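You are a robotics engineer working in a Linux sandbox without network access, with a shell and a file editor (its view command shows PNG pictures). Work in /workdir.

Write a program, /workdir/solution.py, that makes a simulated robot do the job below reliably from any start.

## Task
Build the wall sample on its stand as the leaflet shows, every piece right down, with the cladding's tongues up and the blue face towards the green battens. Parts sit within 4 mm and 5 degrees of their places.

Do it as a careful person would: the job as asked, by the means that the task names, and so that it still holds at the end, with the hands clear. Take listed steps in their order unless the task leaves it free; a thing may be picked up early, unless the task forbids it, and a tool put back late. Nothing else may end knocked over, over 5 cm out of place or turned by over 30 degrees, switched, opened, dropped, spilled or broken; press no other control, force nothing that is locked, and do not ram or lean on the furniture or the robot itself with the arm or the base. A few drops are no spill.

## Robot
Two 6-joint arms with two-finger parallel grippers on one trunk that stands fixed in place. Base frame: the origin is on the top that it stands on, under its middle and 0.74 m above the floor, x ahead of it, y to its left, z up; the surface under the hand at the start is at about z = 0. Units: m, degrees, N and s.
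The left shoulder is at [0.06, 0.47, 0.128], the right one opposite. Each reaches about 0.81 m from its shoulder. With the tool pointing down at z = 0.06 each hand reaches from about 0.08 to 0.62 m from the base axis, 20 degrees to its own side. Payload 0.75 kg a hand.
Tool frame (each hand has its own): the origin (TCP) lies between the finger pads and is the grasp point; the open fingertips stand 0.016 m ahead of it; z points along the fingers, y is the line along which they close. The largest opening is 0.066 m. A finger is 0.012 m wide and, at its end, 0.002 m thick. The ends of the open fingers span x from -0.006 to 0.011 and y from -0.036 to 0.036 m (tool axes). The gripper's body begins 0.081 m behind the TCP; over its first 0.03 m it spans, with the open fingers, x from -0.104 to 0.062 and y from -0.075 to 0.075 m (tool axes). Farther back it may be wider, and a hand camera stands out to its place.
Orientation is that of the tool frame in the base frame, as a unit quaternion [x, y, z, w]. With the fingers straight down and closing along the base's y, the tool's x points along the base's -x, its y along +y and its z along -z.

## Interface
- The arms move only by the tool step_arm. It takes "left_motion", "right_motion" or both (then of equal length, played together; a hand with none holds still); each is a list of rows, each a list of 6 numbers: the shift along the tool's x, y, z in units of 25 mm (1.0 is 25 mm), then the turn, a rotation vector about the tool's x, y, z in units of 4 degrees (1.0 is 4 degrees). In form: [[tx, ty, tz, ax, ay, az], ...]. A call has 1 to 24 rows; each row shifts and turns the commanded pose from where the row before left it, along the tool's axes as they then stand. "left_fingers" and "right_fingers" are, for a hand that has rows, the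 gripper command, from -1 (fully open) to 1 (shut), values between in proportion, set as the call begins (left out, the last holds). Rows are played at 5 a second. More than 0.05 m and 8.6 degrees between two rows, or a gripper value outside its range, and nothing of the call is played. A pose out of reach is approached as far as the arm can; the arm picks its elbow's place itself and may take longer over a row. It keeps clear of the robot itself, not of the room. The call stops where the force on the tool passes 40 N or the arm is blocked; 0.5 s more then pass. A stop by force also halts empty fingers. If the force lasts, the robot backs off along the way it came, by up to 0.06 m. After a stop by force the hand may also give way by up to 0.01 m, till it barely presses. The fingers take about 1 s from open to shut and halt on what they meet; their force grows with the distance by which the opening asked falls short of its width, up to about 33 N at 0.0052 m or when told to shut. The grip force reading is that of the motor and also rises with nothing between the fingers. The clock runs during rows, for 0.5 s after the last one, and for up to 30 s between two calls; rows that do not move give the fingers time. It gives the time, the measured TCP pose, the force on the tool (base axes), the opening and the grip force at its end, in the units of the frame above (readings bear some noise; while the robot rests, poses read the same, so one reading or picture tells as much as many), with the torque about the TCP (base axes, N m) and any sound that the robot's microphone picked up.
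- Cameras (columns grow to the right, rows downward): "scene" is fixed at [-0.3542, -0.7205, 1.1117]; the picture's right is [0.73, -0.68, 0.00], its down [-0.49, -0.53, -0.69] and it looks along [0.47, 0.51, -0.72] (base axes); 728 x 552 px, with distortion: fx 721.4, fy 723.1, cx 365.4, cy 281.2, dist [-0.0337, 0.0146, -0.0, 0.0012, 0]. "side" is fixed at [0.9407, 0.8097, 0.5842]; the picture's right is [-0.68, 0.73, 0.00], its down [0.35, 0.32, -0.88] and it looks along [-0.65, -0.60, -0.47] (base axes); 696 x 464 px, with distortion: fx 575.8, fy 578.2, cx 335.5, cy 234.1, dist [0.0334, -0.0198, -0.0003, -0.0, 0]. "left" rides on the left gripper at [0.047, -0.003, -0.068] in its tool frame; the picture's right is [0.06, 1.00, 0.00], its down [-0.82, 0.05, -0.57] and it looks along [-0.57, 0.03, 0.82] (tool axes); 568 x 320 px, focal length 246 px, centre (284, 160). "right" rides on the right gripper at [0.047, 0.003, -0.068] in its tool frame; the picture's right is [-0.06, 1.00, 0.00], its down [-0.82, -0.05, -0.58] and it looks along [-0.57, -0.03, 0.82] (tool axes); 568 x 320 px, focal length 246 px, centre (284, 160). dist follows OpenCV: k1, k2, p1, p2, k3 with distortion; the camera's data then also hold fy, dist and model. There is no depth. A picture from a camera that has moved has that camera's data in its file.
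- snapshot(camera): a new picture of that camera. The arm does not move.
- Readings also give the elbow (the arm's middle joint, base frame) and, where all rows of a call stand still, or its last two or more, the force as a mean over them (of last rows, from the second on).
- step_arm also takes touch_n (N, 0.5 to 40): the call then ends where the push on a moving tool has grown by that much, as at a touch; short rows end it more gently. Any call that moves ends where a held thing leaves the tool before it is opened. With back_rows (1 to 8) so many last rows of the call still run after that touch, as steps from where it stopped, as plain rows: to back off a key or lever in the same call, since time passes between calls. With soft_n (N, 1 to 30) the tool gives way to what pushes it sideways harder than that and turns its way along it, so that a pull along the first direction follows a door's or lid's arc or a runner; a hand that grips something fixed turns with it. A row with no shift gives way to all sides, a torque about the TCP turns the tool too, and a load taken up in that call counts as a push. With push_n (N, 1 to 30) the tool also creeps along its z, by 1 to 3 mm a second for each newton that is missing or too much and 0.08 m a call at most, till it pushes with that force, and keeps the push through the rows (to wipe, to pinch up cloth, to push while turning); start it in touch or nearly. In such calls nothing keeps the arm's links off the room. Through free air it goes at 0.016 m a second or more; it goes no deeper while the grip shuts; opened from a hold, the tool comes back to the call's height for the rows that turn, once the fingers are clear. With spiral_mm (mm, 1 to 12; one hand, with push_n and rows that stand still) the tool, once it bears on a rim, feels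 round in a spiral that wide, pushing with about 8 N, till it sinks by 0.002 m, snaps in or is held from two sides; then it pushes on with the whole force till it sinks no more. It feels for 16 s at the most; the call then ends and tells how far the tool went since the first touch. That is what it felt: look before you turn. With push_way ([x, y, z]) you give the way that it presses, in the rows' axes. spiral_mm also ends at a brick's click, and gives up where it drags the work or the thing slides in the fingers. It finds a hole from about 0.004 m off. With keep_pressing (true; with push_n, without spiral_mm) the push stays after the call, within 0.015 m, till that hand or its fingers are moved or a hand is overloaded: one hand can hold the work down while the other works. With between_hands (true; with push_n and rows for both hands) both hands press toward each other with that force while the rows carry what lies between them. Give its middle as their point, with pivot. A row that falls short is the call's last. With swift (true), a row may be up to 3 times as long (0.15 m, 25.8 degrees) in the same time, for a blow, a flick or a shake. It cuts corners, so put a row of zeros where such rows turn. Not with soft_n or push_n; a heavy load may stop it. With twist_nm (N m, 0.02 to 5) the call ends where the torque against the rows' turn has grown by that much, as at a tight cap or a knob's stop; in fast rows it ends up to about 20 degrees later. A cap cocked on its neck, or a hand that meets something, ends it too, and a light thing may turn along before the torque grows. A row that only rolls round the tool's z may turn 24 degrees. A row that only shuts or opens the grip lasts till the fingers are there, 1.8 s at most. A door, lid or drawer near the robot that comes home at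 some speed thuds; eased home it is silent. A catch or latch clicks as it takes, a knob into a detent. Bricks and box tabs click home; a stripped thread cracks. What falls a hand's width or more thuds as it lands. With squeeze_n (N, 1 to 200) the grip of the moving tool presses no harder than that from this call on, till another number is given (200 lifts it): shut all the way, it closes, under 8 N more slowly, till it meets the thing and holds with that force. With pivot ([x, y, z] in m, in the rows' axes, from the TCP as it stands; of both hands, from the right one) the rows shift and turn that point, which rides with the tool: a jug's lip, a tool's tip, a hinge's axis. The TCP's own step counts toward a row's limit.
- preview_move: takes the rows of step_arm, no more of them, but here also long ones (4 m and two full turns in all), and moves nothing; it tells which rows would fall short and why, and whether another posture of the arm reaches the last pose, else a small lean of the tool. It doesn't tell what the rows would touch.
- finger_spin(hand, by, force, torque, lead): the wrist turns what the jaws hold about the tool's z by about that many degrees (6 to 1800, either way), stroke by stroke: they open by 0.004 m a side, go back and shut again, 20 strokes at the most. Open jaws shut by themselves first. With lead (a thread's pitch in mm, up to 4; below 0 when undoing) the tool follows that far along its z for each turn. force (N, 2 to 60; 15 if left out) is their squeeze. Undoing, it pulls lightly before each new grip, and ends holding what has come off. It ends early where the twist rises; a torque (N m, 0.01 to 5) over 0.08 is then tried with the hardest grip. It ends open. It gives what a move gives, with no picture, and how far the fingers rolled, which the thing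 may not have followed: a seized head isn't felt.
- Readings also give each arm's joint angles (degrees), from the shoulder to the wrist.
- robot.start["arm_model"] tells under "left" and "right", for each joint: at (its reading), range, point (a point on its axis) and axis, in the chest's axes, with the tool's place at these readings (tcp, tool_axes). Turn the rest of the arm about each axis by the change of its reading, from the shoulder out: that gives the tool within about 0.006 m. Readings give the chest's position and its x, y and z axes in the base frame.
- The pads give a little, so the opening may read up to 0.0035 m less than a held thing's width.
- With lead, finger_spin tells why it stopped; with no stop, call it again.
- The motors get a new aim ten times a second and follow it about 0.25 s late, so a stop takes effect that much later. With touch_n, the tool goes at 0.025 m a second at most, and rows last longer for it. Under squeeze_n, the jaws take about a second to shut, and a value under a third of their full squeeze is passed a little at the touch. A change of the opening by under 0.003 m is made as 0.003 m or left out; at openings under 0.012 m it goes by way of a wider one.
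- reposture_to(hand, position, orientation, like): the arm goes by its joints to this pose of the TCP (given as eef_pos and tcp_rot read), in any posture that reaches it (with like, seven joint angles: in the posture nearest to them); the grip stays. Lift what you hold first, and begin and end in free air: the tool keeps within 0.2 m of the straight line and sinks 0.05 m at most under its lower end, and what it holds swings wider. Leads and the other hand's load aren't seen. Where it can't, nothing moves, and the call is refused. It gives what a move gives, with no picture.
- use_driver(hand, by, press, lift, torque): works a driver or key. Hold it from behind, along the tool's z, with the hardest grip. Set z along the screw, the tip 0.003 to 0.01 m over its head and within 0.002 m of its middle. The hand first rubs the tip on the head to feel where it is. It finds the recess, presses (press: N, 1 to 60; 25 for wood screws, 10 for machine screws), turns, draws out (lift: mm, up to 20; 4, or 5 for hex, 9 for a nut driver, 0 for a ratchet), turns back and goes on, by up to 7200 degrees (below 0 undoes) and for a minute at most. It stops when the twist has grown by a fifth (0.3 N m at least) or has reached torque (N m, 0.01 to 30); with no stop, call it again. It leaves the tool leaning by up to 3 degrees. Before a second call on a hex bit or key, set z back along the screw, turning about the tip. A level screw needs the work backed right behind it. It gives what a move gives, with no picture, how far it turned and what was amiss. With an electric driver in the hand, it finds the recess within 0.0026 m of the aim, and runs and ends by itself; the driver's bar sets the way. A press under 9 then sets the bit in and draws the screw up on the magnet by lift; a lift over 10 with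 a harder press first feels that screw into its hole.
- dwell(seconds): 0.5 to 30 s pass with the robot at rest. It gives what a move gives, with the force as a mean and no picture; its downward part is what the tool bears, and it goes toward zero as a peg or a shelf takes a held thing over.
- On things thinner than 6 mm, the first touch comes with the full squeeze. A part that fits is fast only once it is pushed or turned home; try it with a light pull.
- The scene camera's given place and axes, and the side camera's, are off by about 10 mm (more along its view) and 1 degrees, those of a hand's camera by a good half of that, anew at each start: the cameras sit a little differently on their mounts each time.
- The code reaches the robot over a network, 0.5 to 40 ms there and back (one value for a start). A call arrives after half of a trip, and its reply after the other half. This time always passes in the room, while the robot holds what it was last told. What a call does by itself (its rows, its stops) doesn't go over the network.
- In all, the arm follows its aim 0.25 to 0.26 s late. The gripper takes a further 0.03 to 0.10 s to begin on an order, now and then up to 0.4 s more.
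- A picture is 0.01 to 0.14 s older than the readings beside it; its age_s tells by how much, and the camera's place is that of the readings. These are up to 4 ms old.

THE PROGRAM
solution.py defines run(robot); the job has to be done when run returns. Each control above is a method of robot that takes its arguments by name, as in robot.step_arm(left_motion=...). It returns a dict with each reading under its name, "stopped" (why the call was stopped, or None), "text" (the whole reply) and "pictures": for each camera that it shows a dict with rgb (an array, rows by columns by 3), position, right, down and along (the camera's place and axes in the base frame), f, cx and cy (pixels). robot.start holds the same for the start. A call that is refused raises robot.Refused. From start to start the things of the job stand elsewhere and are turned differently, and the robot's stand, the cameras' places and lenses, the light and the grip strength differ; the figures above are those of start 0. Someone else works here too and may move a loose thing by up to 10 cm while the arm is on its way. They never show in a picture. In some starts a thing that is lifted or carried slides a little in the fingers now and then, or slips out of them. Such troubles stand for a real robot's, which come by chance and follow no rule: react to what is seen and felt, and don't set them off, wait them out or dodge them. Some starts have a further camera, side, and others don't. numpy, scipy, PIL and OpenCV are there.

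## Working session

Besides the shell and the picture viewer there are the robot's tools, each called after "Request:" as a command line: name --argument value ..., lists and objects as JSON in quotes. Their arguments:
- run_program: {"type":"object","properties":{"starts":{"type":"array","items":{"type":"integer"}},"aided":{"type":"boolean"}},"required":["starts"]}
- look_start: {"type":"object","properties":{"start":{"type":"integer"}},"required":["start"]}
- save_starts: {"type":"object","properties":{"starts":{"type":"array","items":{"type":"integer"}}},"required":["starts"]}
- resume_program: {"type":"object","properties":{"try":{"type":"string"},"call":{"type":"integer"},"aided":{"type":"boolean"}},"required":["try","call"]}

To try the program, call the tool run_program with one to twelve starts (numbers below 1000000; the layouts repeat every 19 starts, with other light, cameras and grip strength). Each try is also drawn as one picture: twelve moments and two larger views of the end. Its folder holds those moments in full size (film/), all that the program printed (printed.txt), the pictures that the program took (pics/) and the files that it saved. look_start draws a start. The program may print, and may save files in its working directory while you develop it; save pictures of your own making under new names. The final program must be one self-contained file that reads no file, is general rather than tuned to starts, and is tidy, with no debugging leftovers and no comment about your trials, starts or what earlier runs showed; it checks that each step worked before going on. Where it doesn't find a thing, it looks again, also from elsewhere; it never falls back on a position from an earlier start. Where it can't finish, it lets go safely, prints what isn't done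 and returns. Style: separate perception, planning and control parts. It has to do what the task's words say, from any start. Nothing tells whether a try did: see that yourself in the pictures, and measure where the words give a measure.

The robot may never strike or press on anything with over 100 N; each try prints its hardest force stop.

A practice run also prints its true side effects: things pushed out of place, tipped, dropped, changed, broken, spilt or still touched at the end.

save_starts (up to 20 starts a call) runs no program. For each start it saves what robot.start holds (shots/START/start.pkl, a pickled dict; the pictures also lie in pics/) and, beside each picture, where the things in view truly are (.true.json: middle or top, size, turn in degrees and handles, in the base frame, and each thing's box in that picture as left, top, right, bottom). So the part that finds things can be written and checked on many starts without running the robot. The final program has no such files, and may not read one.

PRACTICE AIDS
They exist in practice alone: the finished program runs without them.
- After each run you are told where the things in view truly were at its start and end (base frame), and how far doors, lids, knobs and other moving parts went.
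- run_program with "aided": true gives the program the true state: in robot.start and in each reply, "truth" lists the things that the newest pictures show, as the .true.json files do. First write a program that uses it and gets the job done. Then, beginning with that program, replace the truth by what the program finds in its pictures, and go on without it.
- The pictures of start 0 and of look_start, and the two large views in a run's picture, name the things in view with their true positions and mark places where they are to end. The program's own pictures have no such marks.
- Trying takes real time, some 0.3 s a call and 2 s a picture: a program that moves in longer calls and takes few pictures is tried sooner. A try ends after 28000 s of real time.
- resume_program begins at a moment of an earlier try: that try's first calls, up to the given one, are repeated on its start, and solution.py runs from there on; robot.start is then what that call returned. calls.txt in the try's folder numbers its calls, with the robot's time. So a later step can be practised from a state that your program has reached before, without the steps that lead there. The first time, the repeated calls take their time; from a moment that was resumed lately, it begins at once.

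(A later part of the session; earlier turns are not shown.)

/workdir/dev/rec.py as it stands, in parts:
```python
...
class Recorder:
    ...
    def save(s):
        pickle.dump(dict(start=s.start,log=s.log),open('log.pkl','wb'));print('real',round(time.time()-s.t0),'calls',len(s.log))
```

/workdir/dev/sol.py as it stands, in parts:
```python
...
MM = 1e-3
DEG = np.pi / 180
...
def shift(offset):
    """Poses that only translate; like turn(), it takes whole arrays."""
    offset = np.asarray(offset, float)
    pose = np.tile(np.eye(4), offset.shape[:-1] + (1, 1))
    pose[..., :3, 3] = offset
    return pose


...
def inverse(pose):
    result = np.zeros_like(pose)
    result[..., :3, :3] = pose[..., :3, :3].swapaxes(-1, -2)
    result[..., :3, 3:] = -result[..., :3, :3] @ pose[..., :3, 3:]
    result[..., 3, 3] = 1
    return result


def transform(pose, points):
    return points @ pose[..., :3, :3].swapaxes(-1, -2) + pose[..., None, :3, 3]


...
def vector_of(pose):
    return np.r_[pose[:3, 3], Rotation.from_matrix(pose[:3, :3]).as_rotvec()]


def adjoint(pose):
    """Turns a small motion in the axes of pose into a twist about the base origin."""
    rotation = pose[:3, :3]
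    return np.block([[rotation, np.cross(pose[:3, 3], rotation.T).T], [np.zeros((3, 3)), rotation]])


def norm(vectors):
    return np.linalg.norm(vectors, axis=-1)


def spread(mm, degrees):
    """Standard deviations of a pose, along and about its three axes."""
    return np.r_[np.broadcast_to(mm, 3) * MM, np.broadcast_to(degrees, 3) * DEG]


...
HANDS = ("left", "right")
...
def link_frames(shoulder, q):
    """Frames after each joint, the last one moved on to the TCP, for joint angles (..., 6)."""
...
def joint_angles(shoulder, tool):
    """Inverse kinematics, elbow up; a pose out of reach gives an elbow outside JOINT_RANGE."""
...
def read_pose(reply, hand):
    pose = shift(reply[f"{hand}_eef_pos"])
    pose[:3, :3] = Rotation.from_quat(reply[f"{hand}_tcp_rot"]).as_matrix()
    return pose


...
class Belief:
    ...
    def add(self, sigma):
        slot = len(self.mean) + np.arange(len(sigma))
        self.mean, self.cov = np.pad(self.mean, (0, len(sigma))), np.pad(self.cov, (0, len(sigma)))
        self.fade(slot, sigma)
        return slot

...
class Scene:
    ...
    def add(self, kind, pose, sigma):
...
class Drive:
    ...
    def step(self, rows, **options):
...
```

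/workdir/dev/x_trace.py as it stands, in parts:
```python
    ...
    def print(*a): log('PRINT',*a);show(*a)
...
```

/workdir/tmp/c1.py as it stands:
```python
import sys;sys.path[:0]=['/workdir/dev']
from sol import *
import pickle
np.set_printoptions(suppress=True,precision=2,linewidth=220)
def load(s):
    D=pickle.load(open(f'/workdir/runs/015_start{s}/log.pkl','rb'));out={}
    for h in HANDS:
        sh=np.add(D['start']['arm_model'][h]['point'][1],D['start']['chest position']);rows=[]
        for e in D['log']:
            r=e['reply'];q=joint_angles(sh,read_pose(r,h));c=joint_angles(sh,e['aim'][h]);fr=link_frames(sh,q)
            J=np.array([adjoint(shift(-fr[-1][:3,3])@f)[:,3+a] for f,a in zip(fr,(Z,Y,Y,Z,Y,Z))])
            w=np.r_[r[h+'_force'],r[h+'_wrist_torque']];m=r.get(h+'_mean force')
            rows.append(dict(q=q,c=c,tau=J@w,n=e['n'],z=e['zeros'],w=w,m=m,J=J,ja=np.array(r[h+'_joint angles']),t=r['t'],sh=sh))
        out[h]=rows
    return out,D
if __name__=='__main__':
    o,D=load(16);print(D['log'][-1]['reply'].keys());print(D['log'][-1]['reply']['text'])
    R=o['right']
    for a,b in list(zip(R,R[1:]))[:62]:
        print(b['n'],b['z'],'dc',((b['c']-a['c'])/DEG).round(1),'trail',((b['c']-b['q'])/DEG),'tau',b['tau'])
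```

```bash
cd /workdir/tmp; cat > c3.py <<'E'
from c1 import *
def tau(b):
    fr=link_frames(b['sh'],b['q'])
    J=np.array([adjoint(shift(-fr[4][:3,3])@f)[:,3+a] for f,a in zip(fr,(Z,Y,Y,Z,Y,Z))]);return J@b['w']
if __name__=='__main__':
  for s in (16,3,9):
    o,D=load(s)
    for h in HANDS:
        R=o[h];T=np.array([tau(b) for b in R]);tr=np.array([b['c']-b['q'] for b in R])/DEG
        print(s,h,'p5/p95',np.percentile(T,5,0),np.percentile(T,95,0))
        k=[np.polyfit(T[:,j],tr[:,j],1) for j in range(6)];print('   deg/Nm',np.array(k)[:,0],'res',np.array([np.std(tr[:,j]-np.polyval(k[j],T[:,j])) for j in range(6)]))
  o,D=load(16);R=o['right']
  for a,b in list(zip(R,R[1:]))[:45]:
    print(b['n'],b['z'],'dc',((b['c']-a['c'])/DEG).round(1),'trail',((b['c']-b['q'])/DEG),'tau',tau(b))
E
python3 c3.py
```

```text
16 left p5/p95 [-0.34 -1.06 -1.21 -0.11 -0.15 -0.14] [0.38 1.55 1.56 0.1  0.17 0.13]
   deg/Nm [-0.76 -0.3  -0.37 -1.66 -0.63 -2.59] res [0.32 0.19 0.24 0.28 0.24 0.3 ]
16 right p5/p95 [-0.4  -1.12 -1.18 -0.09 -0.15 -0.14] [0.43 1.68 1.58 0.11 0.14 0.13]
   deg/Nm [-0.52 -0.31 -0.37 -0.7  -1.08 -2.42] res [0.23 0.16 0.2  0.16 0.2  0.26]
3 left p5/p95 [-0.44 -1.11 -1.28 -0.1  -0.13 -0.12] [0.49 1.77 1.68 0.08 0.16 0.12]
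   deg/Nm [-0.55 -0.33 -0.38 -0.11 -0.66 -2.3 ] res [0.32 0.21 0.2  0.33 0.19 0.36]
3 right p5/p95 [-0.4  -1.06 -1.32 -0.1  -0.12 -0.12] [0.39 1.61 1.71 0.11 0.13 0.13]
   deg/Nm [-0.68 -0.35 -0.41 -1.53 -1.17 -2.25] res [0.31 0.15 0.16 0.35 0.16 0.3 ]
9 left p5/p95 [-0.36 -1.03 -1.23 -0.11 -0.15 -0.13] [0.41 1.35 1.61 0.09 0.16 0.12]
   deg/Nm [-0.72 -0.31 -0.41 -0.44 -1.12 -1.93] res [0.25 0.21 0.2  0.28 0.18 0.26]
9 right p5/p95 [-0.44 -1.12 -1.19 -0.1  -0.13 -0.14] [0.39 1.65 1.55 0.09 0.14 0.14]
   deg/Nm [-0.54 -0.34 -0.38 -1.95 -1.14 -2.96] res [0.27 0.18 0.22 0.33 0.16 0.29]
3 1 dc [0. 0. 0. 0. 0. 0.] trail [-0.1  -0.16  0.09  0.08  0.12  0.  ] tau [-0.1   1.42 -0.95  0.06  0.1  -0.11]
1 0 dc [ 0.5  0.3 -0.3 -0.4 -0.1  0.6] trail [-0.12  0.22 -0.34  0.13  0.11 -0.45] tau [-0.18  0.1   0.38  0.1   0.05 -0.08]
1 0 dc [-0.1  0.2 -0.5  0.4  0.6 -0.1] trail [-0.28  0.38 -0.85  0.54  0.36 -0.63] tau [-0.12  0.35  1.2  -0.07 -0.15 -0.06]
1 0 dc [-0.  -1.2  1.5 -0.3 -0.8 -0. ] trail [-0.23 -0.37  0.38  0.13 -0.15 -0.47] tau [ 0.1   1.42 -1.15  0.06  0.11  0.11]
1 0 dc [-0.   0.1 -1.8 -0.   1.7 -0.4] trail [-0.23 -0.11 -0.82  0.1   0.17 -0.48] tau [ 0.13  1.13  1.57  0.06 -0.13  0.1 ]
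1 0 dc [-0.   0.2 -1.9 -0.   1.7 -0.4] trail [-0.16  0.14 -0.63 -0.01  0.08 -0.37] tau [ 0.14  0.18  1.2   0.05 -0.14  0.11]
1 0 dc [ 0.   0.2 -1.9 -0.   1.7 -0.4] trail [-0.23  0.36 -0.61  0.02  0.08 -0.41] tau [-0.15 -0.31  1.39  0.07 -0.12  0.11]
1 0 dc [ 0.2  0.9 -1.  -0.   0.8 -0.2] trail [-0.09  0.59 -0.6   0.09  0.02 -0.28] tau [-0.15 -1.06  1.25  0.1  -0.09  0.01]
1 0 dc [-0.7  0.1 -0.1  0.3 -0.5  0.1] trail [-0.56  0.62 -0.68  0.2   0.05 -0.12] tau [ 0.15 -0.6   0.95 -0.11  0.12 -0.05]
1 0 dc [ 0.3  0.4 -0.3 -0.  -0.1  0.8] trail [-0.21  0.38 -0.45  0.18 -0.02  0.13] tau [-0.18 -0.85  1.32 -0.1  -0.13 -0.09]
1 0 dc [ 0.  -0.2  1.9  0.  -1.7  0.3] trail [-0.24  0.12  0.37  0.14 -0.13 -0.06] tau [-0.09 -0.23 -1.1  -0.02  0.09 -0.12]
1 0 dc [-0.  -0.2  1.9  0.  -1.7  0.3] trail [-0.18 -0.1   0.47  0.21 -0.2   0.1 ] tau [ 0.06  0.44 -0.86 -0.08  0.08 -0.09]
1 0 dc [ 0.  -0.1  1.8  0.  -1.7  0.3] trail [-0.16 -0.19  0.49  0.1  -0.17  0.1 ] tau [ 0.13  0.27 -1.19 -0.09  0.12 -0.09]
1 0 dc [ 1.  -0.7  1.1 -0.5 -0.2  0.2] trail [ 0.17 -0.28  0.21 -0.01  0.09  0.01] tau [-0.36  1.26 -1.15  0.08  0.11 -0.13]
1 0 dc [-1.3 -0.4  0.8  0.6 -0.4 -1. ] trail [-0.67 -0.35  0.23  0.63  0.11 -0.59] tau [ 0.17  1.69 -0.77 -0.11  0.14  0.12]
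1 0 dc [ 0.3  0.2  0.2 -0.3  0.  -0.3] trail [-0.31 -0.04  0.11  0.08  0.2  -0.18] tau [ 0.35  0.96 -1.18 -0.05  0.12  0.13]
1 0 dc [ 0.   0.1 -1.8 -0.   1.7 -0.3] trail [-0.3   0.12 -0.96  0.12  0.62 -0.27] tau [ 0.29  0.5   1.13 -0.06 -0.11  0.11]
1 0 dc [-0.   0.1 -1.9 -0.   1.7 -0.3] trail [-0.29  0.27 -0.85  0.04  0.59 -0.24] tau [ 0.41 -0.02  1.15 -0.05 -0.12  0.11]
1 0 dc [ 0.   0.2 -1.9 -0.   1.7 -0.4] trail [-0.31  0.47 -1.06  0.04  0.58 -0.39] tau [ 0.2  -0.08  1.23  0.   -0.11  0.09]
16 1 dc [-22.7   4.8  -1.    6.3  -7.3 -32.1] trail [-0.09  0.55 -0.58 -0.14 -0.19 -0.38] tau [ 0.52 -0.78  1.32 -0.06  0.06  0.1 ]
3 1 dc [ 0.2  0.3  0.2 -0.2 -0.4  0.1] trail [ 0.1   0.48 -0.29 -0.27 -0.15  0.  ] tau [ 0.07 -0.98  0.4  -0.04  0.12  0.04]
3 1 dc [-0.1 -0.3  0.1  0.3  0.  -0.1] trail [ 0.02  0.23 -0.17  0.02 -0.15 -0.1 ] tau [ 0.07 -0.02  0.47 -0.04 -0.1   0.03]
3 1 dc [ 0.1  0.5 -0.7  0.5  0.2  0.6] trail [ 0.08  0.69 -0.7  -0.06 -0.04  0.25] tau [-0.   -0.78  1.44 -0.06 -0.12 -0.1 ]
3 1 dc [ 0.   0.1 -1.9  0.   1.7 -0.1] trail [ 0.14  0.64 -0.72 -0.15  0.11  0.18] tau [-0.07 -0.95  1.42 -0.06 -0.11  0.  ]
3 1 dc [-0.   0.2 -1.9 -0.   1.7 -0.1] trail [ 0.12  0.57 -0.6  -0.14  0.04 -0.06] tau [-0.22 -1.3   1.15 -0.07 -0.17 -0.03]
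3 1 dc [ 0.   0.2 -2.  -0.   1.7 -0.2] trail [ 0.14  0.55 -0.68 -0.14  0.14 -0.17] tau [ 0.07 -0.67  1.58 -0.   -0.16  0.09]
3 1 dc [-0.7 -0.2  0.5 -1.2 -0.1 -1.2] trail [-0.11  0.29 -0.08 -0.53 -0.04 -0.33] tau [ 0.38  0.68 -0.31  0.06  0.15  0.09]
3 1 dc [ 0.3 -0.5 -0.   0.9  0.3 -0.8] trail [ 0.3  -0.19 -0.07 -0.18 -0.05 -0.1 ] tau [ 0.07  0.79 -0.02 -0.06 -0.11  0.08]
3 1 dc [ 0.9  0.3 -0.2 -0.5  0.4  1.8] trail [ 0.4   0.07 -0.26 -0.13  0.22  0.67] tau [-0.44  0.92 -0.21  0.06 -0.12 -0.08]
3 1 dc [-0.  -0.2  2.   0.  -1.7  0.2] trail [ 0.39 -0.   -0.03 -0.13  0.06  0.67] tau [-0.22  1.77 -1.04  0.07  0.1  -0.09]
3 1 dc [ 0.  -0.2  1.9  0.  -1.7  0.2] trail [ 0.39 -0.01  0.02 -0.12  0.02  0.68] tau [-0.26  1.26 -1.2   0.09  0.12 -0.1 ]
3 1 dc [ 0.  -0.1  1.9  0.  -1.7  0.2] trail [ 0.43 -0.04  0.09 -0.19  0.04  0.26] tau [-0.39  0.31 -1.1   0.01 -0.   -0.11]
3 1 dc [-0.9  0.3 -0.1  0.7 -0.6 -1. ] trail [-0.3   0.31 -0.07  0.11 -0.09 -0.54] tau [ 0.5   0.34 -0.56 -0.05  0.11  0.1 ]
3 1 dc [-0.  -1.   0.9 -0.3 -0.6 -0.3] trail [-0.12 -0.17  0.02 -0.16  0.04 -0.23] tau [ 0.39  1.57 -0.67 -0.    0.11  0.12]
3 1 dc [ 0.   0.5 -0.5  0.4  0.5  0.8] trail [-0.05  0.28 -0.43 -0.13  0.24  0.56] tau [ 0.45  0.64  0.6  -0.08 -0.13 -0.09]
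3 1 dc [ 0.   0.1 -1.9  0.   1.7 -0.1] trail [ 0.03  0.43 -0.84 -0.12  0.34  0.4 ] tau [ 0.25  0.15  1.49 -0.07 -0.1   0.04]
3 1 dc [-0.   0.2 -1.9 -0.   1.7 -0.1] trail [ 0.1   0.62 -0.77 -0.13  0.23  0.25] tau [ 0.23 -0.7   1.35 -0.05 -0.11  0.05]
3 1 dc [ 0.   0.2 -2.  -0.   1.7 -0.2] trail [ 0.15  0.73 -0.74 -0.22  0.33  0.16] tau [-0.05 -1.2   1.37 -0.07 -0.11  0.11]
16 1 dc [ 11.2  -3.2   9.3 -10.2  -5.3  25.1] trail [ 0.41 -0.03  0.05 -0.15  0.11  0.61] tau [-0.15  1.67 -1.06  0.11  0.11 -0.11]
1 2 dc [-0.   0.2 -0.5  0.1  0.4 -0.3] trail [ 0.44  0.17 -0.48 -0.13  0.11  0.32] tau [-0.16  0.62  1.21  0.06 -0.12 -0.01]
1 2 dc [ 0.3 -0.6  0.9 -0.7 -0.5  0.2] trail [ 0.59 -0.19  0.16 -0.12  0.11  0.18] tau [-0.14  2.2  -0.7   0.    0.13  0.11]
1 2 dc [ 0.2 -0.   0.2  0.3 -0.6  1.2] trail [ 0.36  0.07 -0.13  0.09  0.2   0.03] tau [-0.33  1.61 -0.56 -0.06  0.1  -0.11]
1 2 dc [-0.   0.1 -1.8  0.   1.7 -0.5] trail [ 0.36  0.18 -0.83  0.14  0.23 -0.3 ] tau [-0.4   0.85  1.45 -0.01 -0.1   0.14]
1 2 dc [ 0.   0.1 -1.9 -0.   1.7 -0.5] trail [ 0.24  0.34 -1.07  0.18  0.42 -0.57] tau [-0.36  0.48  1.38 -0.   -0.13  0.11]
1 2 dc [-0.   0.2 -1.9 -0.   1.7 -0.5] trail [ 0.31  0.55 -1.04  0.06  0.41 -0.35] tau [-0.4   0.33  1.43 -0.03 -0.11  0.15]
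```

```bash
cd /workdir/tmp; cat > c4.py <<'E'
from c3 import *
K=np.array([.55,.33,.38,1.,1.,1.])*DEG
o,D=load(16);R=o['left'];U=spread(1,1)
for a,b in list(zip(R,R[1:]))[:76]:
    FK=lambda q:link_frames(b['sh'],q)[-1]
    c=b['q']-tau(b)*K
    print(b['n'],b['z'],'dcmd',(vector_of(inverse(FK(a['c']))@FK(b['c']))/U).round(1),'res',(vector_of(inverse(FK(b['c']))@FK(c))/U).round(1),'joint',((c-b['c'])/DEG).round(1))
E
python3 c4.py
```

```text
3 1 dcmd [0. 0. 0. 0. 0. 0.] res [1.6 1.  0.8 1.  0.3 0.1] joint [ 0.4 -0.8  0.9 -0.8 -0.9  0.4]
1 0 dcmd [ 1.   1.7  0.7  0.   0.3 -0.6] res [0.7 1.4 0.6 0.9 0.3 0.2] joint [ 0.6 -0.8  0.8 -0.7 -0.8  0.8]
1 0 dcmd [-0.5  0.   1.3  0.3 -0.8  0.6] res [ 0.4  2.6  0.9  0.5  0.3 -0.2] joint [ 0.6 -0.7  0.7 -0.6 -0.5  0.5]
1 0 dcmd [ 1.  -1.1  2.4 -0.7  0.9  0.1] res [ 0.9  3.   2.   0.5 -0.  -0.3] joint [ 0.3 -0.9  1.2 -0.2 -0.8  0. ]
1 0 dcmd [-1.6  0.1 -8.8  0.  -0.   0. ] res [ 1.1  2.3  1.2  0.8 -0.  -0.4] joint [ 0.3 -0.9  1.1 -0.3 -0.9 -0.2]
1 0 dcmd [-1.6  0.1 -8.8 -0.   0.   0. ] res [ 1.3  2.6  1.2  0.8  0.1 -0.2] joint [ 0.4 -1.   1.1 -0.4 -0.9  0.2]
1 0 dcmd [-1.6  0.1 -8.8  0.   0.   0. ] res [ 0.8  2.  -0.4  1.1  0.2 -0.2] joint [ 0.5 -1.   0.8 -0.7 -0.8  0.3]
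1 0 dcmd [ 1.5 -0.1  1.4  0.3 -1.1 -0.1] res [-0.1  2.7  1.2  0.7  0.5 -0.2] joint [ 1.  -0.7  0.8 -0.9 -0.6  0.7]
1 0 dcmd [-1.   1.9  0.9  0.1  1.1  0.2] res [ 1.5  1.2 -0.4  0.6  0.4 -0.2] joint [ 0.2 -0.6  0.4 -0.6 -0.2  0. ]
1 0 dcmd [-1.9 -2.  -2.4 -0.5 -0.7  0.4] res [ 0.2  2.5  1.4  0.6  0.6 -0.4] joint [ 0.9 -0.7  0.8 -0.9 -0.6  0.4]
1 0 dcmd [ 1.8 -0.1  8.8  0.  -0.   0. ] res [ 1.3  2.9  0.7  0.7  0.5 -0.1] joint [ 0.6 -0.8  0.8 -0.8 -0.5  0.5]
1 0 dcmd [ 1.8 -0.1  8.8 -0.   0.  -0. ] res [ 0.3  3.2  0.9  0.6  0.5 -0.3] joint [ 0.9 -0.8  0.8 -0.8 -0.5  0.6]
1 0 dcmd [ 1.8 -0.1  8.8  0.  -0.   0. ] res [ 1.   2.4 -0.3  0.8  0.5  0. ] joint [ 0.7 -0.8  0.6 -0.9 -0.4  0.7]
1 0 dcmd [ 1.2  0.9 -1.1  0.7  0.4 -0.4] res [ 0.7  2.4  0.6  0.5  0.3 -0.3] joint [ 0.5 -0.7  0.7 -0.5 -0.4  0.2]
1 0 dcmd [ 0.6  1.2 -1.3  0.3 -0.3  0.2] res [ 0.9  1.9  0.8  0.7  0.3 -0.2] joint [ 0.5 -0.7  0.7 -0.6 -0.6  0.3]
1 0 dcmd [ 0.7 -6.2 -0.8 -0.  -0.1 -0.4] res [ 0.9  1.8  0.2  0.7  0.1 -0. ] joint [ 0.3 -0.8  0.7 -0.4 -0.6  0.3]
1 0 dcmd [-1.8 -0.1 -8.8 -0.   0.   0. ] res [ 1.3  1.6  2.9  0.4  0.3 -0. ] joint [ 0.3 -0.5  1.  -0.5 -0.8  0.2]
1 0 dcmd [-1.8 -0.1 -8.8 -0.  -0.   0. ] res [ 1.5  1.8  1.7  0.6  0.3 -0.3] joint [ 0.3 -0.7  0.9 -0.5 -0.7 -0. ]
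1 0 dcmd [-1.8 -0.1 -8.8  0.   0.  -0. ] res [ 1.8  2.5  1.6  0.5  0.2 -0.2] joint [ 0.2 -0.8  1.1 -0.4 -0.7 -0. ]
16 1 dcmd [11.9  9.9 23.4 -0.9  1.  -2.3] res [0.8 1.9 1.6 0.5 0.2 0.1] joint [ 0.4 -0.7  0.8 -0.4 -0.7  0.5]
3 1 dcmd [-2.6  0.5 -0.1 -0.1 -0.2  0.1] res [2.4 0.5 0.5 0.9 0.2 0.1] joint [-0.1 -0.8  0.8 -0.5 -0.8  0.1]
3 1 dcmd [ 4.1 -2.9 -3.4 -0.2 -0.1  0.4] res [ 1.1  2.7  0.5  0.5  0.2 -0.3] joint [ 0.3 -0.8  0.8 -0.4 -0.4 -0. ]
3 1 dcmd [-1.   3.3  0.7 -0.3  0.4 -0.7] res [1.6 1.9 0.1 0.5 0.3 0.1] joint [ 0.2 -0.7  0.6 -0.5 -0.3  0.3]
3 1 dcmd [-1.6  0.1 -8.9 -0.  -0.   0. ] res [ 2.   1.1 -0.7  0.7  0.3 -0.1] joint [ 0.  -0.6  0.4 -0.5 -0.3 -0. ]
3 1 dcmd [-1.6  0.1 -8.9 -0.   0.   0. ] res [1.  2.  1.3 0.4 0.4 0. ] joint [ 0.4 -0.6  0.7 -0.5 -0.4  0.3]
3 1 dcmd [-1.6  0.1 -8.9 -0.  -0.  -0. ] res [ 1.   2.1  0.1  0.6  0.2 -0.1] joint [ 0.3 -0.8  0.6 -0.5 -0.4  0.1]
3 1 dcmd [-0.9 -0.6 -1.5  0.7 -0.   0. ] res [ 1.5  1.7 -0.6  1.   0.2 -0.5] joint [ 0.3 -1.   0.7 -0.6 -0.7 -0.2]
3 1 dcmd [ 1.  -0.1  0.2 -0.2 -0.5  0.2] res [ 0.5  2.5  1.   0.4  0.3 -0.3] joint [ 0.5 -0.6  0.7 -0.5 -0.3  0.2]
3 1 dcmd [-1.4  0.4  0.5 -0.3  0.7 -0.2] res [ 1.5  1.5 -0.4  0.9 -0.1  0.2] joint [-0.  -0.9  0.8 -0.3 -0.7  0.2]
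3 1 dcmd [ 1.6 -0.   8.9 -0.   0.   0. ] res [ 1.6  1.4 -0.5  0.8 -0.1  0.4] joint [-0.1 -0.8  0.7 -0.1 -0.6  0.2]
3 1 dcmd [ 1.6 -0.   8.9  0.  -0.  -0. ] res [1.5 1.7 0.  0.8 0.1 0.1] joint [ 0.1 -0.9  0.8 -0.4 -0.6  0.3]
3 1 dcmd [ 1.6 -0.   8.9  0.   0.   0. ] res [ 1.6  1.3 -0.7  0.9  0.2  0.2] joint [ 0.2 -0.8  0.6 -0.5 -0.5  0.4]
3 1 dcmd [ 1.2 -1.9  0.5 -0.4  0.3  0.4] res [ 0.6  2.4 -0.3  0.7  0.2 -0.3] joint [ 0.4 -0.8  0.6 -0.4 -0.4  0.1]
3 1 dcmd [-3.9  0.5  2.5  1.2  0.1 -0.3] res [ 2.2  1.2 -1.1  0.9  0.1  0.1] joint [-0.  -0.9  0.6 -0.5 -0.5  0.1]
3 1 dcmd [ 0.3  4.9 -2.6  0.3 -0.7  0. ] res [1.4 1.7 1.8 0.5 0.5 0.1] joint [ 0.5 -0.6  0.8 -0.7 -0.6  0.5]
3 1 dcmd [-1.6 -0.1 -8.9  0.  -0.   0. ] res [ 0.4  2.2 -0.2  0.8  0.3 -0.3] joint [ 0.5 -0.8  0.6 -0.6 -0.5  0.3]
3 1 dcmd [-1.6 -0.1 -8.9 -0.   0.   0. ] res [ 0.2  1.5  0.2  0.6  0.3 -0.5] joint [ 0.5 -0.6  0.5 -0.6 -0.5  0. ]
3 1 dcmd [-1.6 -0.1 -8.9 -0.   0.  -0. ] res [ 1.1  2.2 -1.1  0.8  0.2 -0.4] joint [ 0.3 -0.9  0.5 -0.5 -0.4 -0.1]
16 1 dcmd [ 15.4 -10.4  28.5   7.4  -3.4  38. ] res [ 1.5  0.9  0.7  0.4 -0.1 -0.4] joint [ 0.3 -0.5  0.6 -0.4 -0.4 -0.1]
1 2 dcmd [0.1 0.  1.8 0.1 0.4 0.4] res [ 1.1 -0.  -0.1  0.8 -0.6 -0.5] joint [ 0.3 -0.8  0.7 -0.5 -0.9 -0.2]
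1 2 dcmd [ 1.1  0.2  0.5 -0.2 -0.3 -0.8] res [ 2.1  1.5  1.   0.3  0.1 -0.2] joint [ 0.4 -0.5  0.6 -0.4 -0.2  0.2]
1 2 dcmd [-2.   1.9  1.9  0.2  0.6  0.6] res [ 2.3 -0.4 -0.4  0.5 -0.3 -0. ] joint [-0.1 -0.7  0.6 -0.3 -0.4 -0. ]
1 2 dcmd [-2.1 -0.  -8.8  0.  -0.  -0. ] res [ 2.7 -0.  -0.3  0.6 -0.2 -0. ] joint [ 0.  -0.8  0.7 -0.4 -0.4  0. ]
1 2 dcmd [-2.1 -0.  -8.8 -0.   0.  -0. ] res [ 3.6  0.1  0.1  0.5 -0.2 -0.1] joint [-0.1 -0.9  0.9 -0.3 -0.4 -0.1]
1 2 dcmd [-2.1 -0.  -8.8  0.  -0.  -0. ] res [ 3.4  0.4 -0.5  0.7 -0.3 -0. ] joint [ 0.1 -1.   0.9 -0.5 -0.5  0.1]
1 2 dcmd [-0.5 -2.4 -1.3  0.3 -0.7 -0.5] res [ 1.8  0.8 -1.7  0.8 -0.6 -0. ] joint [ 0.2 -1.   0.6 -0.4 -0.5  0.3]
1 2 dcmd [ 1.2  0.7 -1.3  0.2  0.2 -0.3] res [ 2.8  1.3  0.5  0.6 -0.2 -0.1] joint [ 0.3 -0.9  0.9 -0.4 -0.6  0.1]
1 2 dcmd [ 0.9 -0.9 -1.1 -0.7 -1.   0.7] res [ 3.   0.5  1.1  0.4  0.3 -0.1] joint [ 0.2 -0.5  0.7 -0.6 -0.2  0.2]
1 2 dcmd [ 2.3 -0.   8.7  0.  -0.   0. ] res [ 1.1  0.4 -0.5  0.6 -0.2 -0.2] joint [ 0.3 -0.5  0.4 -0.5 -0.4  0.2]
1 2 dcmd [ 2.3 -0.   8.7 -0.   0.  -0. ] res [ 2.  -0.1  0.3  0.7 -0.1  0.1] joint [ 0.2 -0.6  0.6 -0.6 -0.5  0.4]
1 2 dcmd [ 2.3 -0.   8.7  0.  -0.  -0. ] res [ 1.3  0.  -0.2  0.7 -0.1  0. ] joint [ 0.3 -0.5  0.4 -0.7 -0.4  0.4]
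1 2 dcmd [ 3.1 -1.  -2.  -0.   1.  -0.3] res [ 1.4  0.4 -2.2  0.5 -0.5  0. ] joint [-0.1 -0.8  0.3 -0.1 -0.2  0. ]
1 2 dcmd [-5.6  1.6 -0.2 -0.2 -0.4 -0.4] res [ 2.3 -0.  -0.6  0.5 -0.4 -0.1] joint [-0.1 -0.8  0.6 -0.2 -0.5 -0.2]
1 2 dcmd [ 3.3 -1.7  0.4  0.5 -0.1  0.6] res [ 2.   0.8 -1.2  0.6 -0.3 -0.4] joint [ 0.2 -0.8  0.5 -0.4 -0.3 -0.1]
1 2 dcmd [-2.2 -0.  -8.7  0.  -0.   0. ] res [ 1.7  0.7 -0.8  0.6 -0.2 -0.2] joint [ 0.3 -0.7  0.5 -0.5 -0.3  0.1]
1 2 dcmd [-2.2 -0.  -8.7  0.   0.   0. ] res [ 2.2  0.1 -0.3  0.7 -0.2 -0.2] joint [ 0.2 -0.7  0.6 -0.5 -0.4  0. ]
1 2 dcmd [-2.2 -0.  -8.7 -0.  -0.  -0. ] res [ 2.5  0.  -0.5  0.6 -0.3 -0.1] joint [ 0.  -0.8  0.6 -0.4 -0.4 -0.1]
16 1 dcmd [-65.9 -89.7  45.8 -14.3   2.7 -62. ] res [-1.5  1.  -1.9  0.3  0.5 -0.1] joint [ 0.4 -0.5  0.1 -0.4 -0.1  0.3]
3 0 dcmd [-0.2  2.1 -2.1 -0.5 -0.1 -0.6] res [-0.7  1.6 -2.   0.5  0.5  0.4] joint [ 0.2 -0.7  0.4 -0.4 -0.3  0.6]
3 0 dcmd [-0.5 -1.  -0.4  0.5  0.4  0.6] res [-1.9  0.9 -0.5  0.3  0.4 -0.5] joint [ 0.4 -0.5  0.4 -0.3 -0.4 -0.2]
3 0 dcmd [ 1.4 -0.8  0.9  0.3 -0.5  0.3] res [-0.8  1.3 -0.1 -0.1  0.4 -0.3] joint [ 0.3 -0.2  0.2 -0.4  0.  -0.1]
3 0 dcmd [-1.8 -0.  -8.8 -0.  -0.   0. ] res [ 0.1  1.7 -0.8  0.2  0.4 -0.3] joint [ 0.1 -0.5  0.4 -0.3 -0.2 -0.3]
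3 0 dcmd [-1.8 -0.  -8.8 -0.   0.  -0. ] res [-0.3  1.5 -0.6  0.2  0.3 -0.4] joint [ 0.1 -0.5  0.4 -0.3 -0.2 -0.4]
3 0 dcmd [-1.8 -0.  -8.8 -0.  -0.   0. ] res [ 0.6  1.3 -0.7  0.1  0.2 -0.2] joint [-0.  -0.3  0.2 -0.2 -0.  -0.3]
3 0 dcmd [-1.6 -3.   1.2  0.3 -0.2 -0.5] res [ 0.8  1.6 -1.1  0.2  0.3 -0.1] joint [-0.1 -0.4  0.3 -0.3 -0.2 -0.2]
3 0 dcmd [ 2.9  2.4  0.9 -0.8  0.6  0.7] res [-1.1  1.2 -1.   0.2  0.2 -0.3] joint [ 0.2 -0.4  0.2 -0.2 -0.1 -0.1]
3 0 dcmd [-1.9 -1.7  0.2  0.7 -0.3 -1.5] res [ 1.5  2.2 -3.1  0.3  0.3  0.3] joint [-0.3 -0.5  0.1 -0.3  0.1  0. ]
3 0 dcmd [1.8 0.1 8.8 0.  0.  0. ] res [ 0.2  1.2 -2.9  0.3  0.4  0.1] joint [-0.  -0.4 -0.1 -0.3  0.1  0.2]
3 0 dcmd [ 1.8  0.1  8.8 -0.  -0.  -0. ] res [ 1.2  1.4 -2.3  0.2  0.3  0.3] joint [-0.2 -0.4  0.  -0.3  0.1  0.1]
3 0 dcmd [ 1.8  0.1  8.8 -0.   0.   0. ] res [ 0.6  1.2 -2.   0.2  0.3  0.1] joint [-0.  -0.3  0.  -0.3  0.1  0.1]
3 0 dcmd [-2.2  3.6  0.8  0.2  0.3  1. ] res [ 1.4  1.4 -1.9  0.4  0.3 -0.1] joint [-0.2 -0.5  0.3 -0.2 -0.2 -0.3]
3 0 dcmd [ 1.5 -1.  -1.2 -0.3 -0.2 -0.4] res [ 0.8  2.  -0.8  0.   0.3  0.1] joint [-0.  -0.4  0.3 -0.3 -0.   0. ]
3 0 dcmd [-1.3 -2.4  1.4 -0.3  0.4  0.5] res [ 2.2  1.3 -2.1  0.5  0.2 -0.3] joint [-0.4 -0.5  0.3 -0.1 -0.3 -0.7]
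3 0 dcmd [-1.7 -0.  -8.8 -0.  -0.   0. ] res [ 2.3  1.7 -2.3  0.5  0.1 -0.3] joint [-0.5 -0.6  0.4 -0.  -0.3 -0.7]
3 0 dcmd [-1.7 -0.  -8.8  0.   0.  -0. ] res [ 0.4  1.7 -2.7  0.3  0.1 -0.3] joint [-0.2 -0.5  0.1 -0.   0.1 -0.4]
3 0 dcmd [-1.7 -0.  -8.8 -0.   0.   0. ] res [ 1.9  1.4 -2.   0.2  0.2 -0.2] joint [-0.3 -0.3  0.  -0.1  0.1 -0.5]
```

```bash
cd /workdir/tmp; cat > c5.py <<'E'
from c3 import *
from scipy.optimize import minimize
SEQ=[]
for s in (16,3,9):
    o,D=load(s)
    for h in HANDS:
        R=o[h];SEQ.append(dict(q=np.array([b['q'] for b in R])/DEG,c=np.array([b['c'] for b in R])/DEG,t=np.array([tau(b) for b in R]),n=np.array([b['n'] for b in R]),z=np.array([b['z'] for b in R]),sh=R[0]['sh']))
def predict(S,p):
    K,play,mid,g,gm=p.reshape(5,6);q,c,t=S['q'],S['c'],S['t'];out=q.copy()
    d=-(t[0]*K)-mid   # deflection (true command - q), centred
    b=c[0]-q[0]-d     # bias
    for i in range(1,len(q)):
        # joint stays unless the deflection passes the play
        free=c[i]-b-q[i-1];dn=np.clip(free,-play,play);out[i]=c[i]-b-dn
        moved=np.abs(free)>play
        dm=-(t[i]*K)-mid
        dest=np.where(moved,dn+gm*(dm-dn),dm)
        gain=1 if S['n'][i]>3 else g
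        b=b+gain*(c[i]-q[i]-dest-b)
    return out
def report(pred,name):
    print(name)
    E={}
    for S,P in zip(SEQ,pred):
        a=link_frames(S['sh'],P*DEG)[-1];b=link_frames(S['sh'],S['q']*DEG)[-1];pt=np.array([[0,0,0.],[0,0,.13]])
        e=(transform(a,pt)-transform(b,pt))/MM;step=norm(np.diff(link_frames(S['sh'],S['c']*DEG)[-1][:,:3,3],axis=0,prepend=0*a[:1,:3,3]))
        yaw=np.array([vector_of(inverse(u)@v)[5] for u,v in zip(a,b)])/DEG
        for i in range(2,len(e)):
            if S['n'][i]<=3: E.setdefault((S['n'][i],S['z'][i],abs(step[i]-.009)<1e-4),[]).append([norm(e[i,0,:2]),norm(e[i,1,:2]),abs(e[i,0,2]),abs(yaw[i])])
    for k in sorted(E): print('  rows,zeros,9mm',*k,'rms tcp,tip,z,yaw',np.sqrt(np.mean(np.square(E[k]),0)))
def cost(p): return sum((np.square(predict(S,p)-S['q'])[S['n']<=3]).sum(0) for S in SEQ)
p=np.array([[.55,.33,.38,1,1,2],[.2,.45,.5,.1,.15,.25],[0,-.1,-.05,0,0,0],[.5]*6,[.5]*6])
N=sum((S['n']<=3).sum() for S in SEQ)
print(np.sqrt(cost(p)/N))
rng=np.random.default_rng(0);best=cost(p)
for it in range(700):
    d=rng.normal(size=(5,6))*np.array([[.08,.03,.03,.3,.3,.3],[.03]*6,[.02]*6,[.08]*6,[.15]*6])*(rng.random((5,6))<.4)
    c=cost(p+d);w=c<best;p[:,w]+=d[:,w];best=np.minimum(c,best)
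print(p,np.sqrt(best/N));report([predict(S,p) for S in SEQ],'torque')
# without torque
def predictA(S,p):
    play,g=p.reshape(2,6);q,c=S['q'],S['c'];out=q.copy();b=c[0]-q[0]
    for i in range(1,len(q)):
        free=c[i]-b-q[i-1];dn=np.clip(free,-play,play);out[i]=c[i]-b-dn
        b=b+(1 if S['n'][i]>3 else g)*(out[i]-q[i])
    return out
costA=lambda p:sum((np.square(predictA(S,p)-S['q'])[S['n']<=3]).sum(0) for S in SEQ)
p=np.array([[.2,.45,.5,.1,.15,.25],[.5]*6]);best=costA(p)
for it in range(300):
    d=rng.normal(size=(2,6))*np.array([[.03]*6,[.08]*6])*(rng.random((2,6))<.6)
    c=costA(p+d);w=c<best;p[:,w]+=d[:,w];best=np.minimum(c,best)
print(p,np.sqrt(best/N));report([predictA(S,p) for S in SEQ],'plain')
E
python3 c5.py
```

```text
[0.13 0.08 0.13 0.14 0.16 0.19]
[[ 1.04  0.36  0.39  0.99  1.03  2.84]
 [ 0.33  0.44  0.52  0.15  0.12  0.29]
 [ 0.08 -0.11 -0.06 -0.01 -0.01  0.03]
 [ 0.15  0.45  0.5   0.2   0.52  0.3 ]
 [ 0.    0.22  0.11  0.18  0.49  0.34]] [0.1  0.08 0.13 0.13 0.15 0.18]
torque
  rows,zeros,9mm 1 0 False rms tcp,tip,z,yaw [0.82 1.25 0.55 0.2 ]
  rows,zeros,9mm 1 0 True rms tcp,tip,z,yaw [0.48 0.69 0.65 0.12]
  rows,zeros,9mm 1 1 False rms tcp,tip,z,yaw [0.74 1.01 0.51 0.19]
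  rows,zeros,9mm 1 1 True rms tcp,tip,z,yaw [0.44 0.59 0.67 0.11]
  rows,zeros,9mm 1 2 False rms tcp,tip,z,yaw [0.79 1.17 0.61 0.2 ]
  rows,zeros,9mm 1 2 True rms tcp,tip,z,yaw [0.4  0.59 0.63 0.15]
  rows,zeros,9mm 3 0 False rms tcp,tip,z,yaw [0.71 1.05 0.74 0.2 ]
  rows,zeros,9mm 3 0 True rms tcp,tip,z,yaw [0.48 0.63 0.64 0.11]
  rows,zeros,9mm 3 1 False rms tcp,tip,z,yaw [0.76 1.11 0.45 0.22]
  rows,zeros,9mm 3 1 True rms tcp,tip,z,yaw [0.49 0.65 0.74 0.14]
  rows,zeros,9mm 3 2 False rms tcp,tip,z,yaw [0.82 1.26 0.55 0.15]
  rows,zeros,9mm 3 2 True rms tcp,tip,z,yaw [0.54 0.76 0.68 0.1 ]
[[0.31 0.46 0.51 0.14 0.12 0.29]
 [0.43 0.54 0.61 0.28 0.52 0.38]] [0.11 0.09 0.14 0.13 0.15 0.19]
plain
  rows,zeros,9mm 1 0 False rms tcp,tip,z,yaw [1.13 1.5  0.61 0.22]
  rows,zeros,9mm 1 0 True rms tcp,tip,z,yaw [0.59 0.85 0.79 0.13]
  rows,zeros,9mm 1 1 False rms tcp,tip,z,yaw [0.8  1.07 0.53 0.2 ]
  rows,zeros,9mm 1 1 True rms tcp,tip,z,yaw [0.47 0.65 0.71 0.12]
  rows,zeros,9mm 1 2 False rms tcp,tip,z,yaw [0.78 1.15 0.62 0.19]
  rows,zeros,9mm 1 2 True rms tcp,tip,z,yaw [0.43 0.63 0.75 0.15]
  rows,zeros,9mm 3 0 False rms tcp,tip,z,yaw [0.79 1.09 0.73 0.2 ]
  rows,zeros,9mm 3 0 True rms tcp,tip,z,yaw [0.54 0.71 0.62 0.11]
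  rows,zeros,9mm 3 1 False rms tcp,tip,z,yaw [0.79 1.13 0.47 0.22]
  rows,zeros,9mm 3 1 True rms tcp,tip,z,yaw [0.53 0.7  0.85 0.15]
  rows,zeros,9mm 3 2 False rms tcp,tip,z,yaw [0.85 1.3  0.52 0.15]
  rows,zeros,9mm 3 2 True rms tcp,tip,z,yaw [0.59 0.83 0.73 0.11]
```

```bash
cd /workdir/tmp; cat > c6.py <<'E'
from c3 import *
rows=[]
for s in (16,3,9):
    o,D=load(s)
    for h in HANDS:
        R=o[h];idx=[i for i,b in enumerate(R) if b['n']>3]+[len(R)]
        for a,b in zip(idx,idx[1:]):
            Q=np.array([r['q'] for r in R[a:b]])/DEG;T=np.array([tau(r) for r in R[a:b]]);C=np.array([r['c'] for r in R[a:b]])/DEG;dq=np.diff(Q,axis=0);T=T[1:];tr=(C-Q)[1:]
            out=[]
            for j in (0,1,2):
                up=dq[:,j]>.17;dn=dq[:,j]<-.17
                out+=[(T[dn,j].mean()-T[up,j].mean())/2,(T[dn,j].mean()+T[up,j].mean())/2,(tr[up,j].mean()-tr[dn,j].mean())/2] if up.any() and dn.any() else [np.nan]*3
            p=link_frames(R[a]['sh'],R[a]['q'])[-1][:3,3]-R[a]['sh'];rows.append([s,norm(p[:2]),*out])
rows=np.array(rows);print(rows[np.argsort(rows[:,1])])
E
python3 c6.py 2>/dev/null; grep -c . ../runs/014_start16/trace.txt; grep -n "follow" ../runs/014_start16/trace.txt | sed -n 60,100p
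```

```text
[[ 9.    0.25  0.31 -0.02  0.32  0.75  0.37  0.36  1.31  0.19  0.54]
 [ 9.    0.26  0.25 -0.02  0.27  0.77  0.29  0.33  1.29  0.22  0.6 ]
 [16.    0.26  0.07 -0.04  0.15  0.6   0.11  0.28  1.16  0.19  0.39]
 [16.    0.26  0.29 -0.04  0.25   nan   nan   nan  1.27  0.17  0.55]
 [16.    0.27  0.24  0.04  0.25   nan   nan   nan  1.15  0.21  0.42]
 [16.    0.27  0.17 -0.02  0.21  1.02  0.27  0.35  1.23  0.07  0.58]
 [ 3.    0.27  0.51 -0.12  0.38  0.69  0.34  0.32  1.43  0.12  0.4 ]
 [ 9.    0.27  0.32 -0.12  0.36  0.73  0.14  0.26  1.31  0.11  0.47]
 [16.    0.28  0.22 -0.05  0.32  1.21  0.25  0.41  1.17  0.11  0.54]
 [ 3.    0.29   nan   nan   nan   nan   nan   nan  1.19  0.21  0.42]
 [ 9.    0.29   nan   nan   nan  0.78 -0.08  0.3   1.23  0.12  0.4 ]
 [ 9.    0.3    nan   nan   nan   nan   nan   nan  1.2   0.18  0.45]
 [ 3.    0.3   0.36 -0.07  0.35  1.24  0.31  0.44  1.18  0.19  0.54]
 [16.    0.3   0.32 -0.03  0.2   1.43  0.35  0.36  1.19  0.23  0.48]
 [ 9.    0.31   nan   nan   nan  1.02  0.27  0.51  1.24  0.1   0.6 ]
 [ 9.    0.31  0.17 -0.14  0.21  1.23  0.41  0.51  1.23  0.17  0.53]
 [16.    0.31  0.3   0.06  0.09   nan   nan   nan  1.2   0.2   0.42]
 [ 3.    0.31  0.28 -0.03  0.28  0.94 -0.03  0.31  1.36  0.11  0.51]
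 [16.    0.31  0.41 -0.03  0.26  1.19  0.22  0.33  1.2   0.19  0.37]
 [ 3.    0.31  0.43  0.08  0.29   nan   nan   nan  1.34  0.25  0.65]
 [ 9.    0.31   nan   nan   nan  1.32  0.44  0.63  1.23  0.21  0.53]
 [ 3.    0.32  0.22  0.03  0.3   0.71  0.09  0.4   1.17  0.33  0.51]
 [ 9.    0.32  0.22  0.05  0.3   1.12  0.51  0.46  1.21  0.1   0.48]
 [ 9.    0.33  0.14 -0.1   0.39  1.06  0.23  0.39  1.21  0.22  0.52]
 [16.    0.33  0.26  0.04  0.25  1.16  0.43  0.51  1.15  0.19  0.51]
 [ 3.    0.33  0.22  0.06  0.27  1.23  0.35  0.49  1.36  0.17  0.58]
 [ 3.    0.33  0.29 -0.05  0.32  1.4   0.55  0.65  1.39  0.2   0.64]
 [16.    0.33  0.37 -0.07  0.14  1.18  0.36  0.5   1.14  0.23  0.47]
 [ 3.    0.33  0.46  0.15  0.4   0.96  0.45  0.43  1.31  0.19  0.63]
 [16.    0.33  0.33  0.04  0.32  1.23  0.58  0.39  1.13  0.29  0.52]
 [ 3.    0.33  0.26 -0.05  0.27  0.93  0.26  0.42  1.38  0.11  0.56]
 [ 3.    0.34  0.32  0.07  0.39  1.27  0.33  0.41  1.27  0.31  0.43]
 [ 9.    0.35  0.29 -0.22  0.26  1.32  0.34  0.48  1.14  0.16  0.46]
 [16.    0.37  0.32 -0.23  0.39  1.4   0.53  0.43  1.09  0.24  0.52]
 [ 9.    0.38  0.3  -0.    0.21  1.29  0.35  0.58  1.19  0.19  0.51]
 [ 3.    0.4    nan   nan   nan   nan   nan   nan  1.25  0.23  0.48]]
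2302
95: 107  317  follow -> lT n1 e[-0.4  0.2  2.4] dq[-1 -3  0  2  1 -3] F[-1  0  3]
99: 109  320   follow -> lT n1 e[0.2 0.2 4.5] dq[ 0 -5 -1  1  2 -3] F[ 1 -4  9]
100: 110  321   follow -> lT n1 e[-0.2  0.3  0.2] dq[0 0 0 0 1 0] F[-1  8 -4]
106: 113  325   follow -> lT n1 e[-0.4  0.1 -0.7] dq[ 0  1  1 -1  0 -3] F[ 0 -1 -5]
107: 114  327   follow -> l  n3 e[-0.6  0.7 -0.9] dq[ 0 -1  4 -1 -2  0] F[ 0  0 -5]
118: 117  336  follow -> r  n1 e[-1.1  0.2 -4.6] dq[-17  -2  10  14  -2 -14] F[ 1  2 -5] q[-22 -35  96   1 115  -1] play[13 25 27 23 16 24]
120: 119  340  follow -> l  n1 e[-0.9  0.6  0.6] dq[-1 -3  2  0 -1 -3] F[ 2 -9  4] q[-67  -4  89  -3  94  97] play[27 40 43 16 16 31]
121: 120  342  follow -> l  n1 e[-0.7 -1.6  0.6] dq[ 3  0 -1 -9 -1  5] F[ 4 -6  3] q[-45 -19 114   8  76 129] play[27 40 43 16 16 31]
125: 122  345  follow -> l  n2 e[-0.3 -0.1  0.2] dq[ 1 -1  1 -2 -1  3] F[1 0 5]
127: 124  347  follow -> lT n1 e[-0.  -0.2  0.2] dq[ 1 -1  0 -3 -1  4] F[2 0 4]
128: 125  349  follow -> lT n1 e[1.1 0.5 0.9] dq[ 2 -1 -1  0 -1  0] F[1 0 4]
129: 126  350  follow -> lT n1 e[-0.1  1.  -0.1] dq[ 1 -3  3  0 -2 -3] F[2 0 3]
134: 129  355   follow -> lT n1 e[-0.7  0.  -1.4] dq[-1  2  1  0  1 -2] F[ 1 -1 -8]
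135: 130  360   follow -> l  n12 e[-0.4  0.2 -1.8] dq[ 0  1  2 -1  2 -2] F[ -6   4 -11]
139: 132  367  follow -> l  n1 e[-1.8  1.2  0.9] dq[-6 -3  1  6  1 -3] F[ 0  2 -8] q[-55 -17  72  -2 110  39] play[28 40 44 17 15 33]
140: 133  372  follow -> l  n1 e[ 2.3 -2.4 -1.4] dq[  0  13 -18   2  10  -1] F[ -4  14 -12] q[-64  19  46 -22 107 -79] play[28 40 44 17 16 33]
141: 134  378  follow -> l  n1 e[ 0.7 -0.8 -1.5] dq[ 0  0  2  2 -4  0] F[ 2 -1  2] q[-68  25  52 -16 104 -89] play[28 40 43 16 16 33]
144: 137  391   follow -> r  n1 e[ 3.1 -3.1 -6.1] dq[-4  4  1 -9  0  2] F[-12  -6  -2] q[ 22  32  67  76 112  75] play[14 25 27 25 16 24]
149: 140  395  follow -> l  n1 e[-0.3  0.2  0.6] dq[-1  3 -6  0  6  0] F[-4 10 -6]
150: 141  398  follow -> l  n3 e[ 0.8 -1.5 -5. ] dq[-1  8 -2  3  0  1] F[  6 -15   1]
151: 142  402  follow -> l  n1 e[-1.1  0.1 -1. ] dq[ 0 -1  3 -4 -2 -3] F[  6 -15   2]
152: 143  403  follow -> l  n1 e[ 0.5  1.3 -0.8] dq[ 0 -2  3  2 -1  1] F[ 1 -1 -6]
153: 144  405  follow -> l  n1 e[-0.8 -0.1  0.9] dq[ 0 -1  0 -3  1 -1] F[-3  8 -7]
156: 146  408  follow -> lT n1 e[ 0.1 -0.5 -0.7] dq[ 0 -1  3  0 -4  1] F[ 2 -6  2]
159: 148  412  follow -> lT n1 e[0.4 0.1 1.5] dq[ 1 -2  1 -1 -2  1] F[-2  2 -1]
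162: 150  415  follow -> lT n1 e[1.3 0.4 2.2] dq[ 2 -1 -3  0  3 -2] F[-2  3 -1]
165: 152  418  follow -> lT n1 e[ 0.6  0.5 -0.3] dq[ 1 -1  3  0 -2 -1] F[ 4 -6  2]
168: 154  421  follow -> l  n1 e[0.1 0.5 1. ] dq[ 0 -2  1  0  0 -3] F[-4  8 -5]
169: 155  422  follow -> l  n1 e[0.1 0.4 2.2] dq[ 0 -2 -1  0  1  0] F[-4 11 -7]
172: 157  426  follow -> lT n1 e[0.1 0.3 2.5] dq[ 0 -3  0  0  0  2] F[ 2 -5  4]
175: 159  430  follow -> lT n1 e[-1.5 -0.8  4. ] dq[-2 -2 -5 -1  4 -2] F[ 0 -1  1]
178: 161  433  follow -> lT n1 e[-0.1  0.  -1. ] dq[ 0  1  0 -1  1  2] F[-1  2 -7]
181: 163  436  follow -> lT n1 e[0.1 0.5 0.7] dq[ 1  0  0 -3  2  1] F[  5 -11   0]
184: 165  439  follow -> lT n1 e[-0.2  0.5  3.2] dq[ 0 -2 -3 -1  5 -1] F[ 1 -1  3]
187: 167  442  follow -> lT n1 e[-0.4  0.6  2.7] dq[ 0 -3 -1  1  2  0] F[1 1 2]
191: 169  445   follow -> lT n1 e[ 0.5 -0.1  4.7] dq[ 0 -3 -4  1  4 -2] F[ 2 -6 10]
192: 170  447   follow -> lT n1 e[-0.1  0.2  0.2] dq[0 0 0 0 0 0] F[-1  3 -5]
198: 173  451   follow -> lT n1 e[-0.4 -0.2  1.7] dq[-1 -1 -2  0  2 -3] F[ 1  0 -6]
199: 174  454   follow -> l  n4 e[ 0.5 -0.9 -0.4] dq[ 0  1  0  0 -2 -1] F[-1  0 -5]
210: 177  468  follow -> l  n1 e[-3.1  4.7 -4. ] dq[ 50  -1   9 -26   0  37] F[ 4 -1  6] q[ 25 -35  96  -3 115   4] play[27 45 41 12 11 32]
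212: 179  473  follow -> r  n1 e[ 0.7  0.2 -0.3] dq[ 2  2 -2 -4  1  3] F[7 6 3] q[ 47  -9 108  10  71  51] play[13 25 27 24 16 24]
```

```bash
cd /workdir/tmp; cat > c7.py <<'E'
from c3 import *
import glob
P=[]
for f in glob.glob('/workdir/runs/0*/log.pkl'):
    try: D=pickle.load(open(f,'rb'))
    except Exception: continue
    if not isinstance(D,dict) or 'start' not in D or 'arm_model' not in D['start']: continue
    for e in D['log']:
        r=e.get('reply') if isinstance(e,dict) else e[-1]
        if not isinstance(r,dict) or 'left_force' not in r or r.get('stopped'): continue
        for h in HANDS:
            if not isinstance(e,dict) and h+'_motion' not in e[1]: continue
            sh=np.add(D['start']['arm_model'][h]['point'][1],D['start']['chest position']);q=joint_angles(sh,read_pose(r,h));fr=link_frames(sh,q)
            t=tau(dict(sh=sh,q=q,w=np.r_[r[h+'_force'],r[h+'_wrist_torque']]));rw=norm((fr[4][:3,3]-sh)[:2]);re=(fr[2][:3,3]-sh)[:2]@fr[0][:2,0]
            P.append([rw,rw-re,*t])
P=np.array(P);np.save('c7.npy',P);print(len(P))
for lo in np.arange(.1,.6,.05):
    w=(P[:,0]>lo)&(P[:,0]<lo+.05)
    if w.sum()>5: print(f'{lo:.2f}',w.sum(),*[np.percentile(P[w,2+j],[8,92]) for j in range(6)])
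for lo in np.arange(.15,.32,.03):
    w=(P[:,1]>lo)&(P[:,1]<lo+.03)
    if w.sum()>5: print(f'fore {lo:.2f}',w.sum(),np.percentile(P[w,4],[8,92]))
E
python3 c7.py
```

```text
Traceback (most recent call last):
  File "/workdir/tmp/c7.py", line 8, in <module>
    for e in D['log']:
             ~^^^^^^^
KeyError: 'log'
```

```bash
cd /workdir/tmp; sed -i "s/or 'start' not in D or/or 'start' not in D or 'log' not in D or/" c7.py; python3 c7.py
```

```text
1338
0.10 110 [-0.24  0.26] [0.25 0.93] [-1.24 -0.55] [-0.12  0.14] [-0.13  0.16] [-0.16  0.15]
0.15 74 [-0.31  0.32] [-0.81  1.13] [-1.15  1.46] [-0.08  0.08] [-0.1   0.16] [-0.11  0.11]
0.20 217 [-0.35  0.35] [-0.77  1.33] [-1.25  1.53] [-0.11  0.11] [-0.14  0.16] [-0.14  0.13]
0.25 443 [-0.38  0.39] [-0.89  1.63] [-1.2   1.58] [-0.09  0.09] [-0.13  0.15] [-0.12  0.12]
0.30 284 [-0.41  0.42] [-1.29  1.53] [-1.05  1.5 ] [-0.1  0.1] [-0.13  0.14] [-0.13  0.12]
0.35 99 [-0.43  0.41] [-1.4   1.74] [-0.94  1.44] [-0.12  0.12] [-0.14  0.16] [-0.15  0.13]
0.40 75 [-0.47  0.5 ] [-1.73 -0.62] [-0.07  0.99] [-0.13  0.14] [-0.13  0.16] [-0.13  0.13]
fore 0.21 82 [0.75 1.52]
fore 0.24 320 [-1.15  1.19]
fore 0.27 936 [-1.19  1.55]
```

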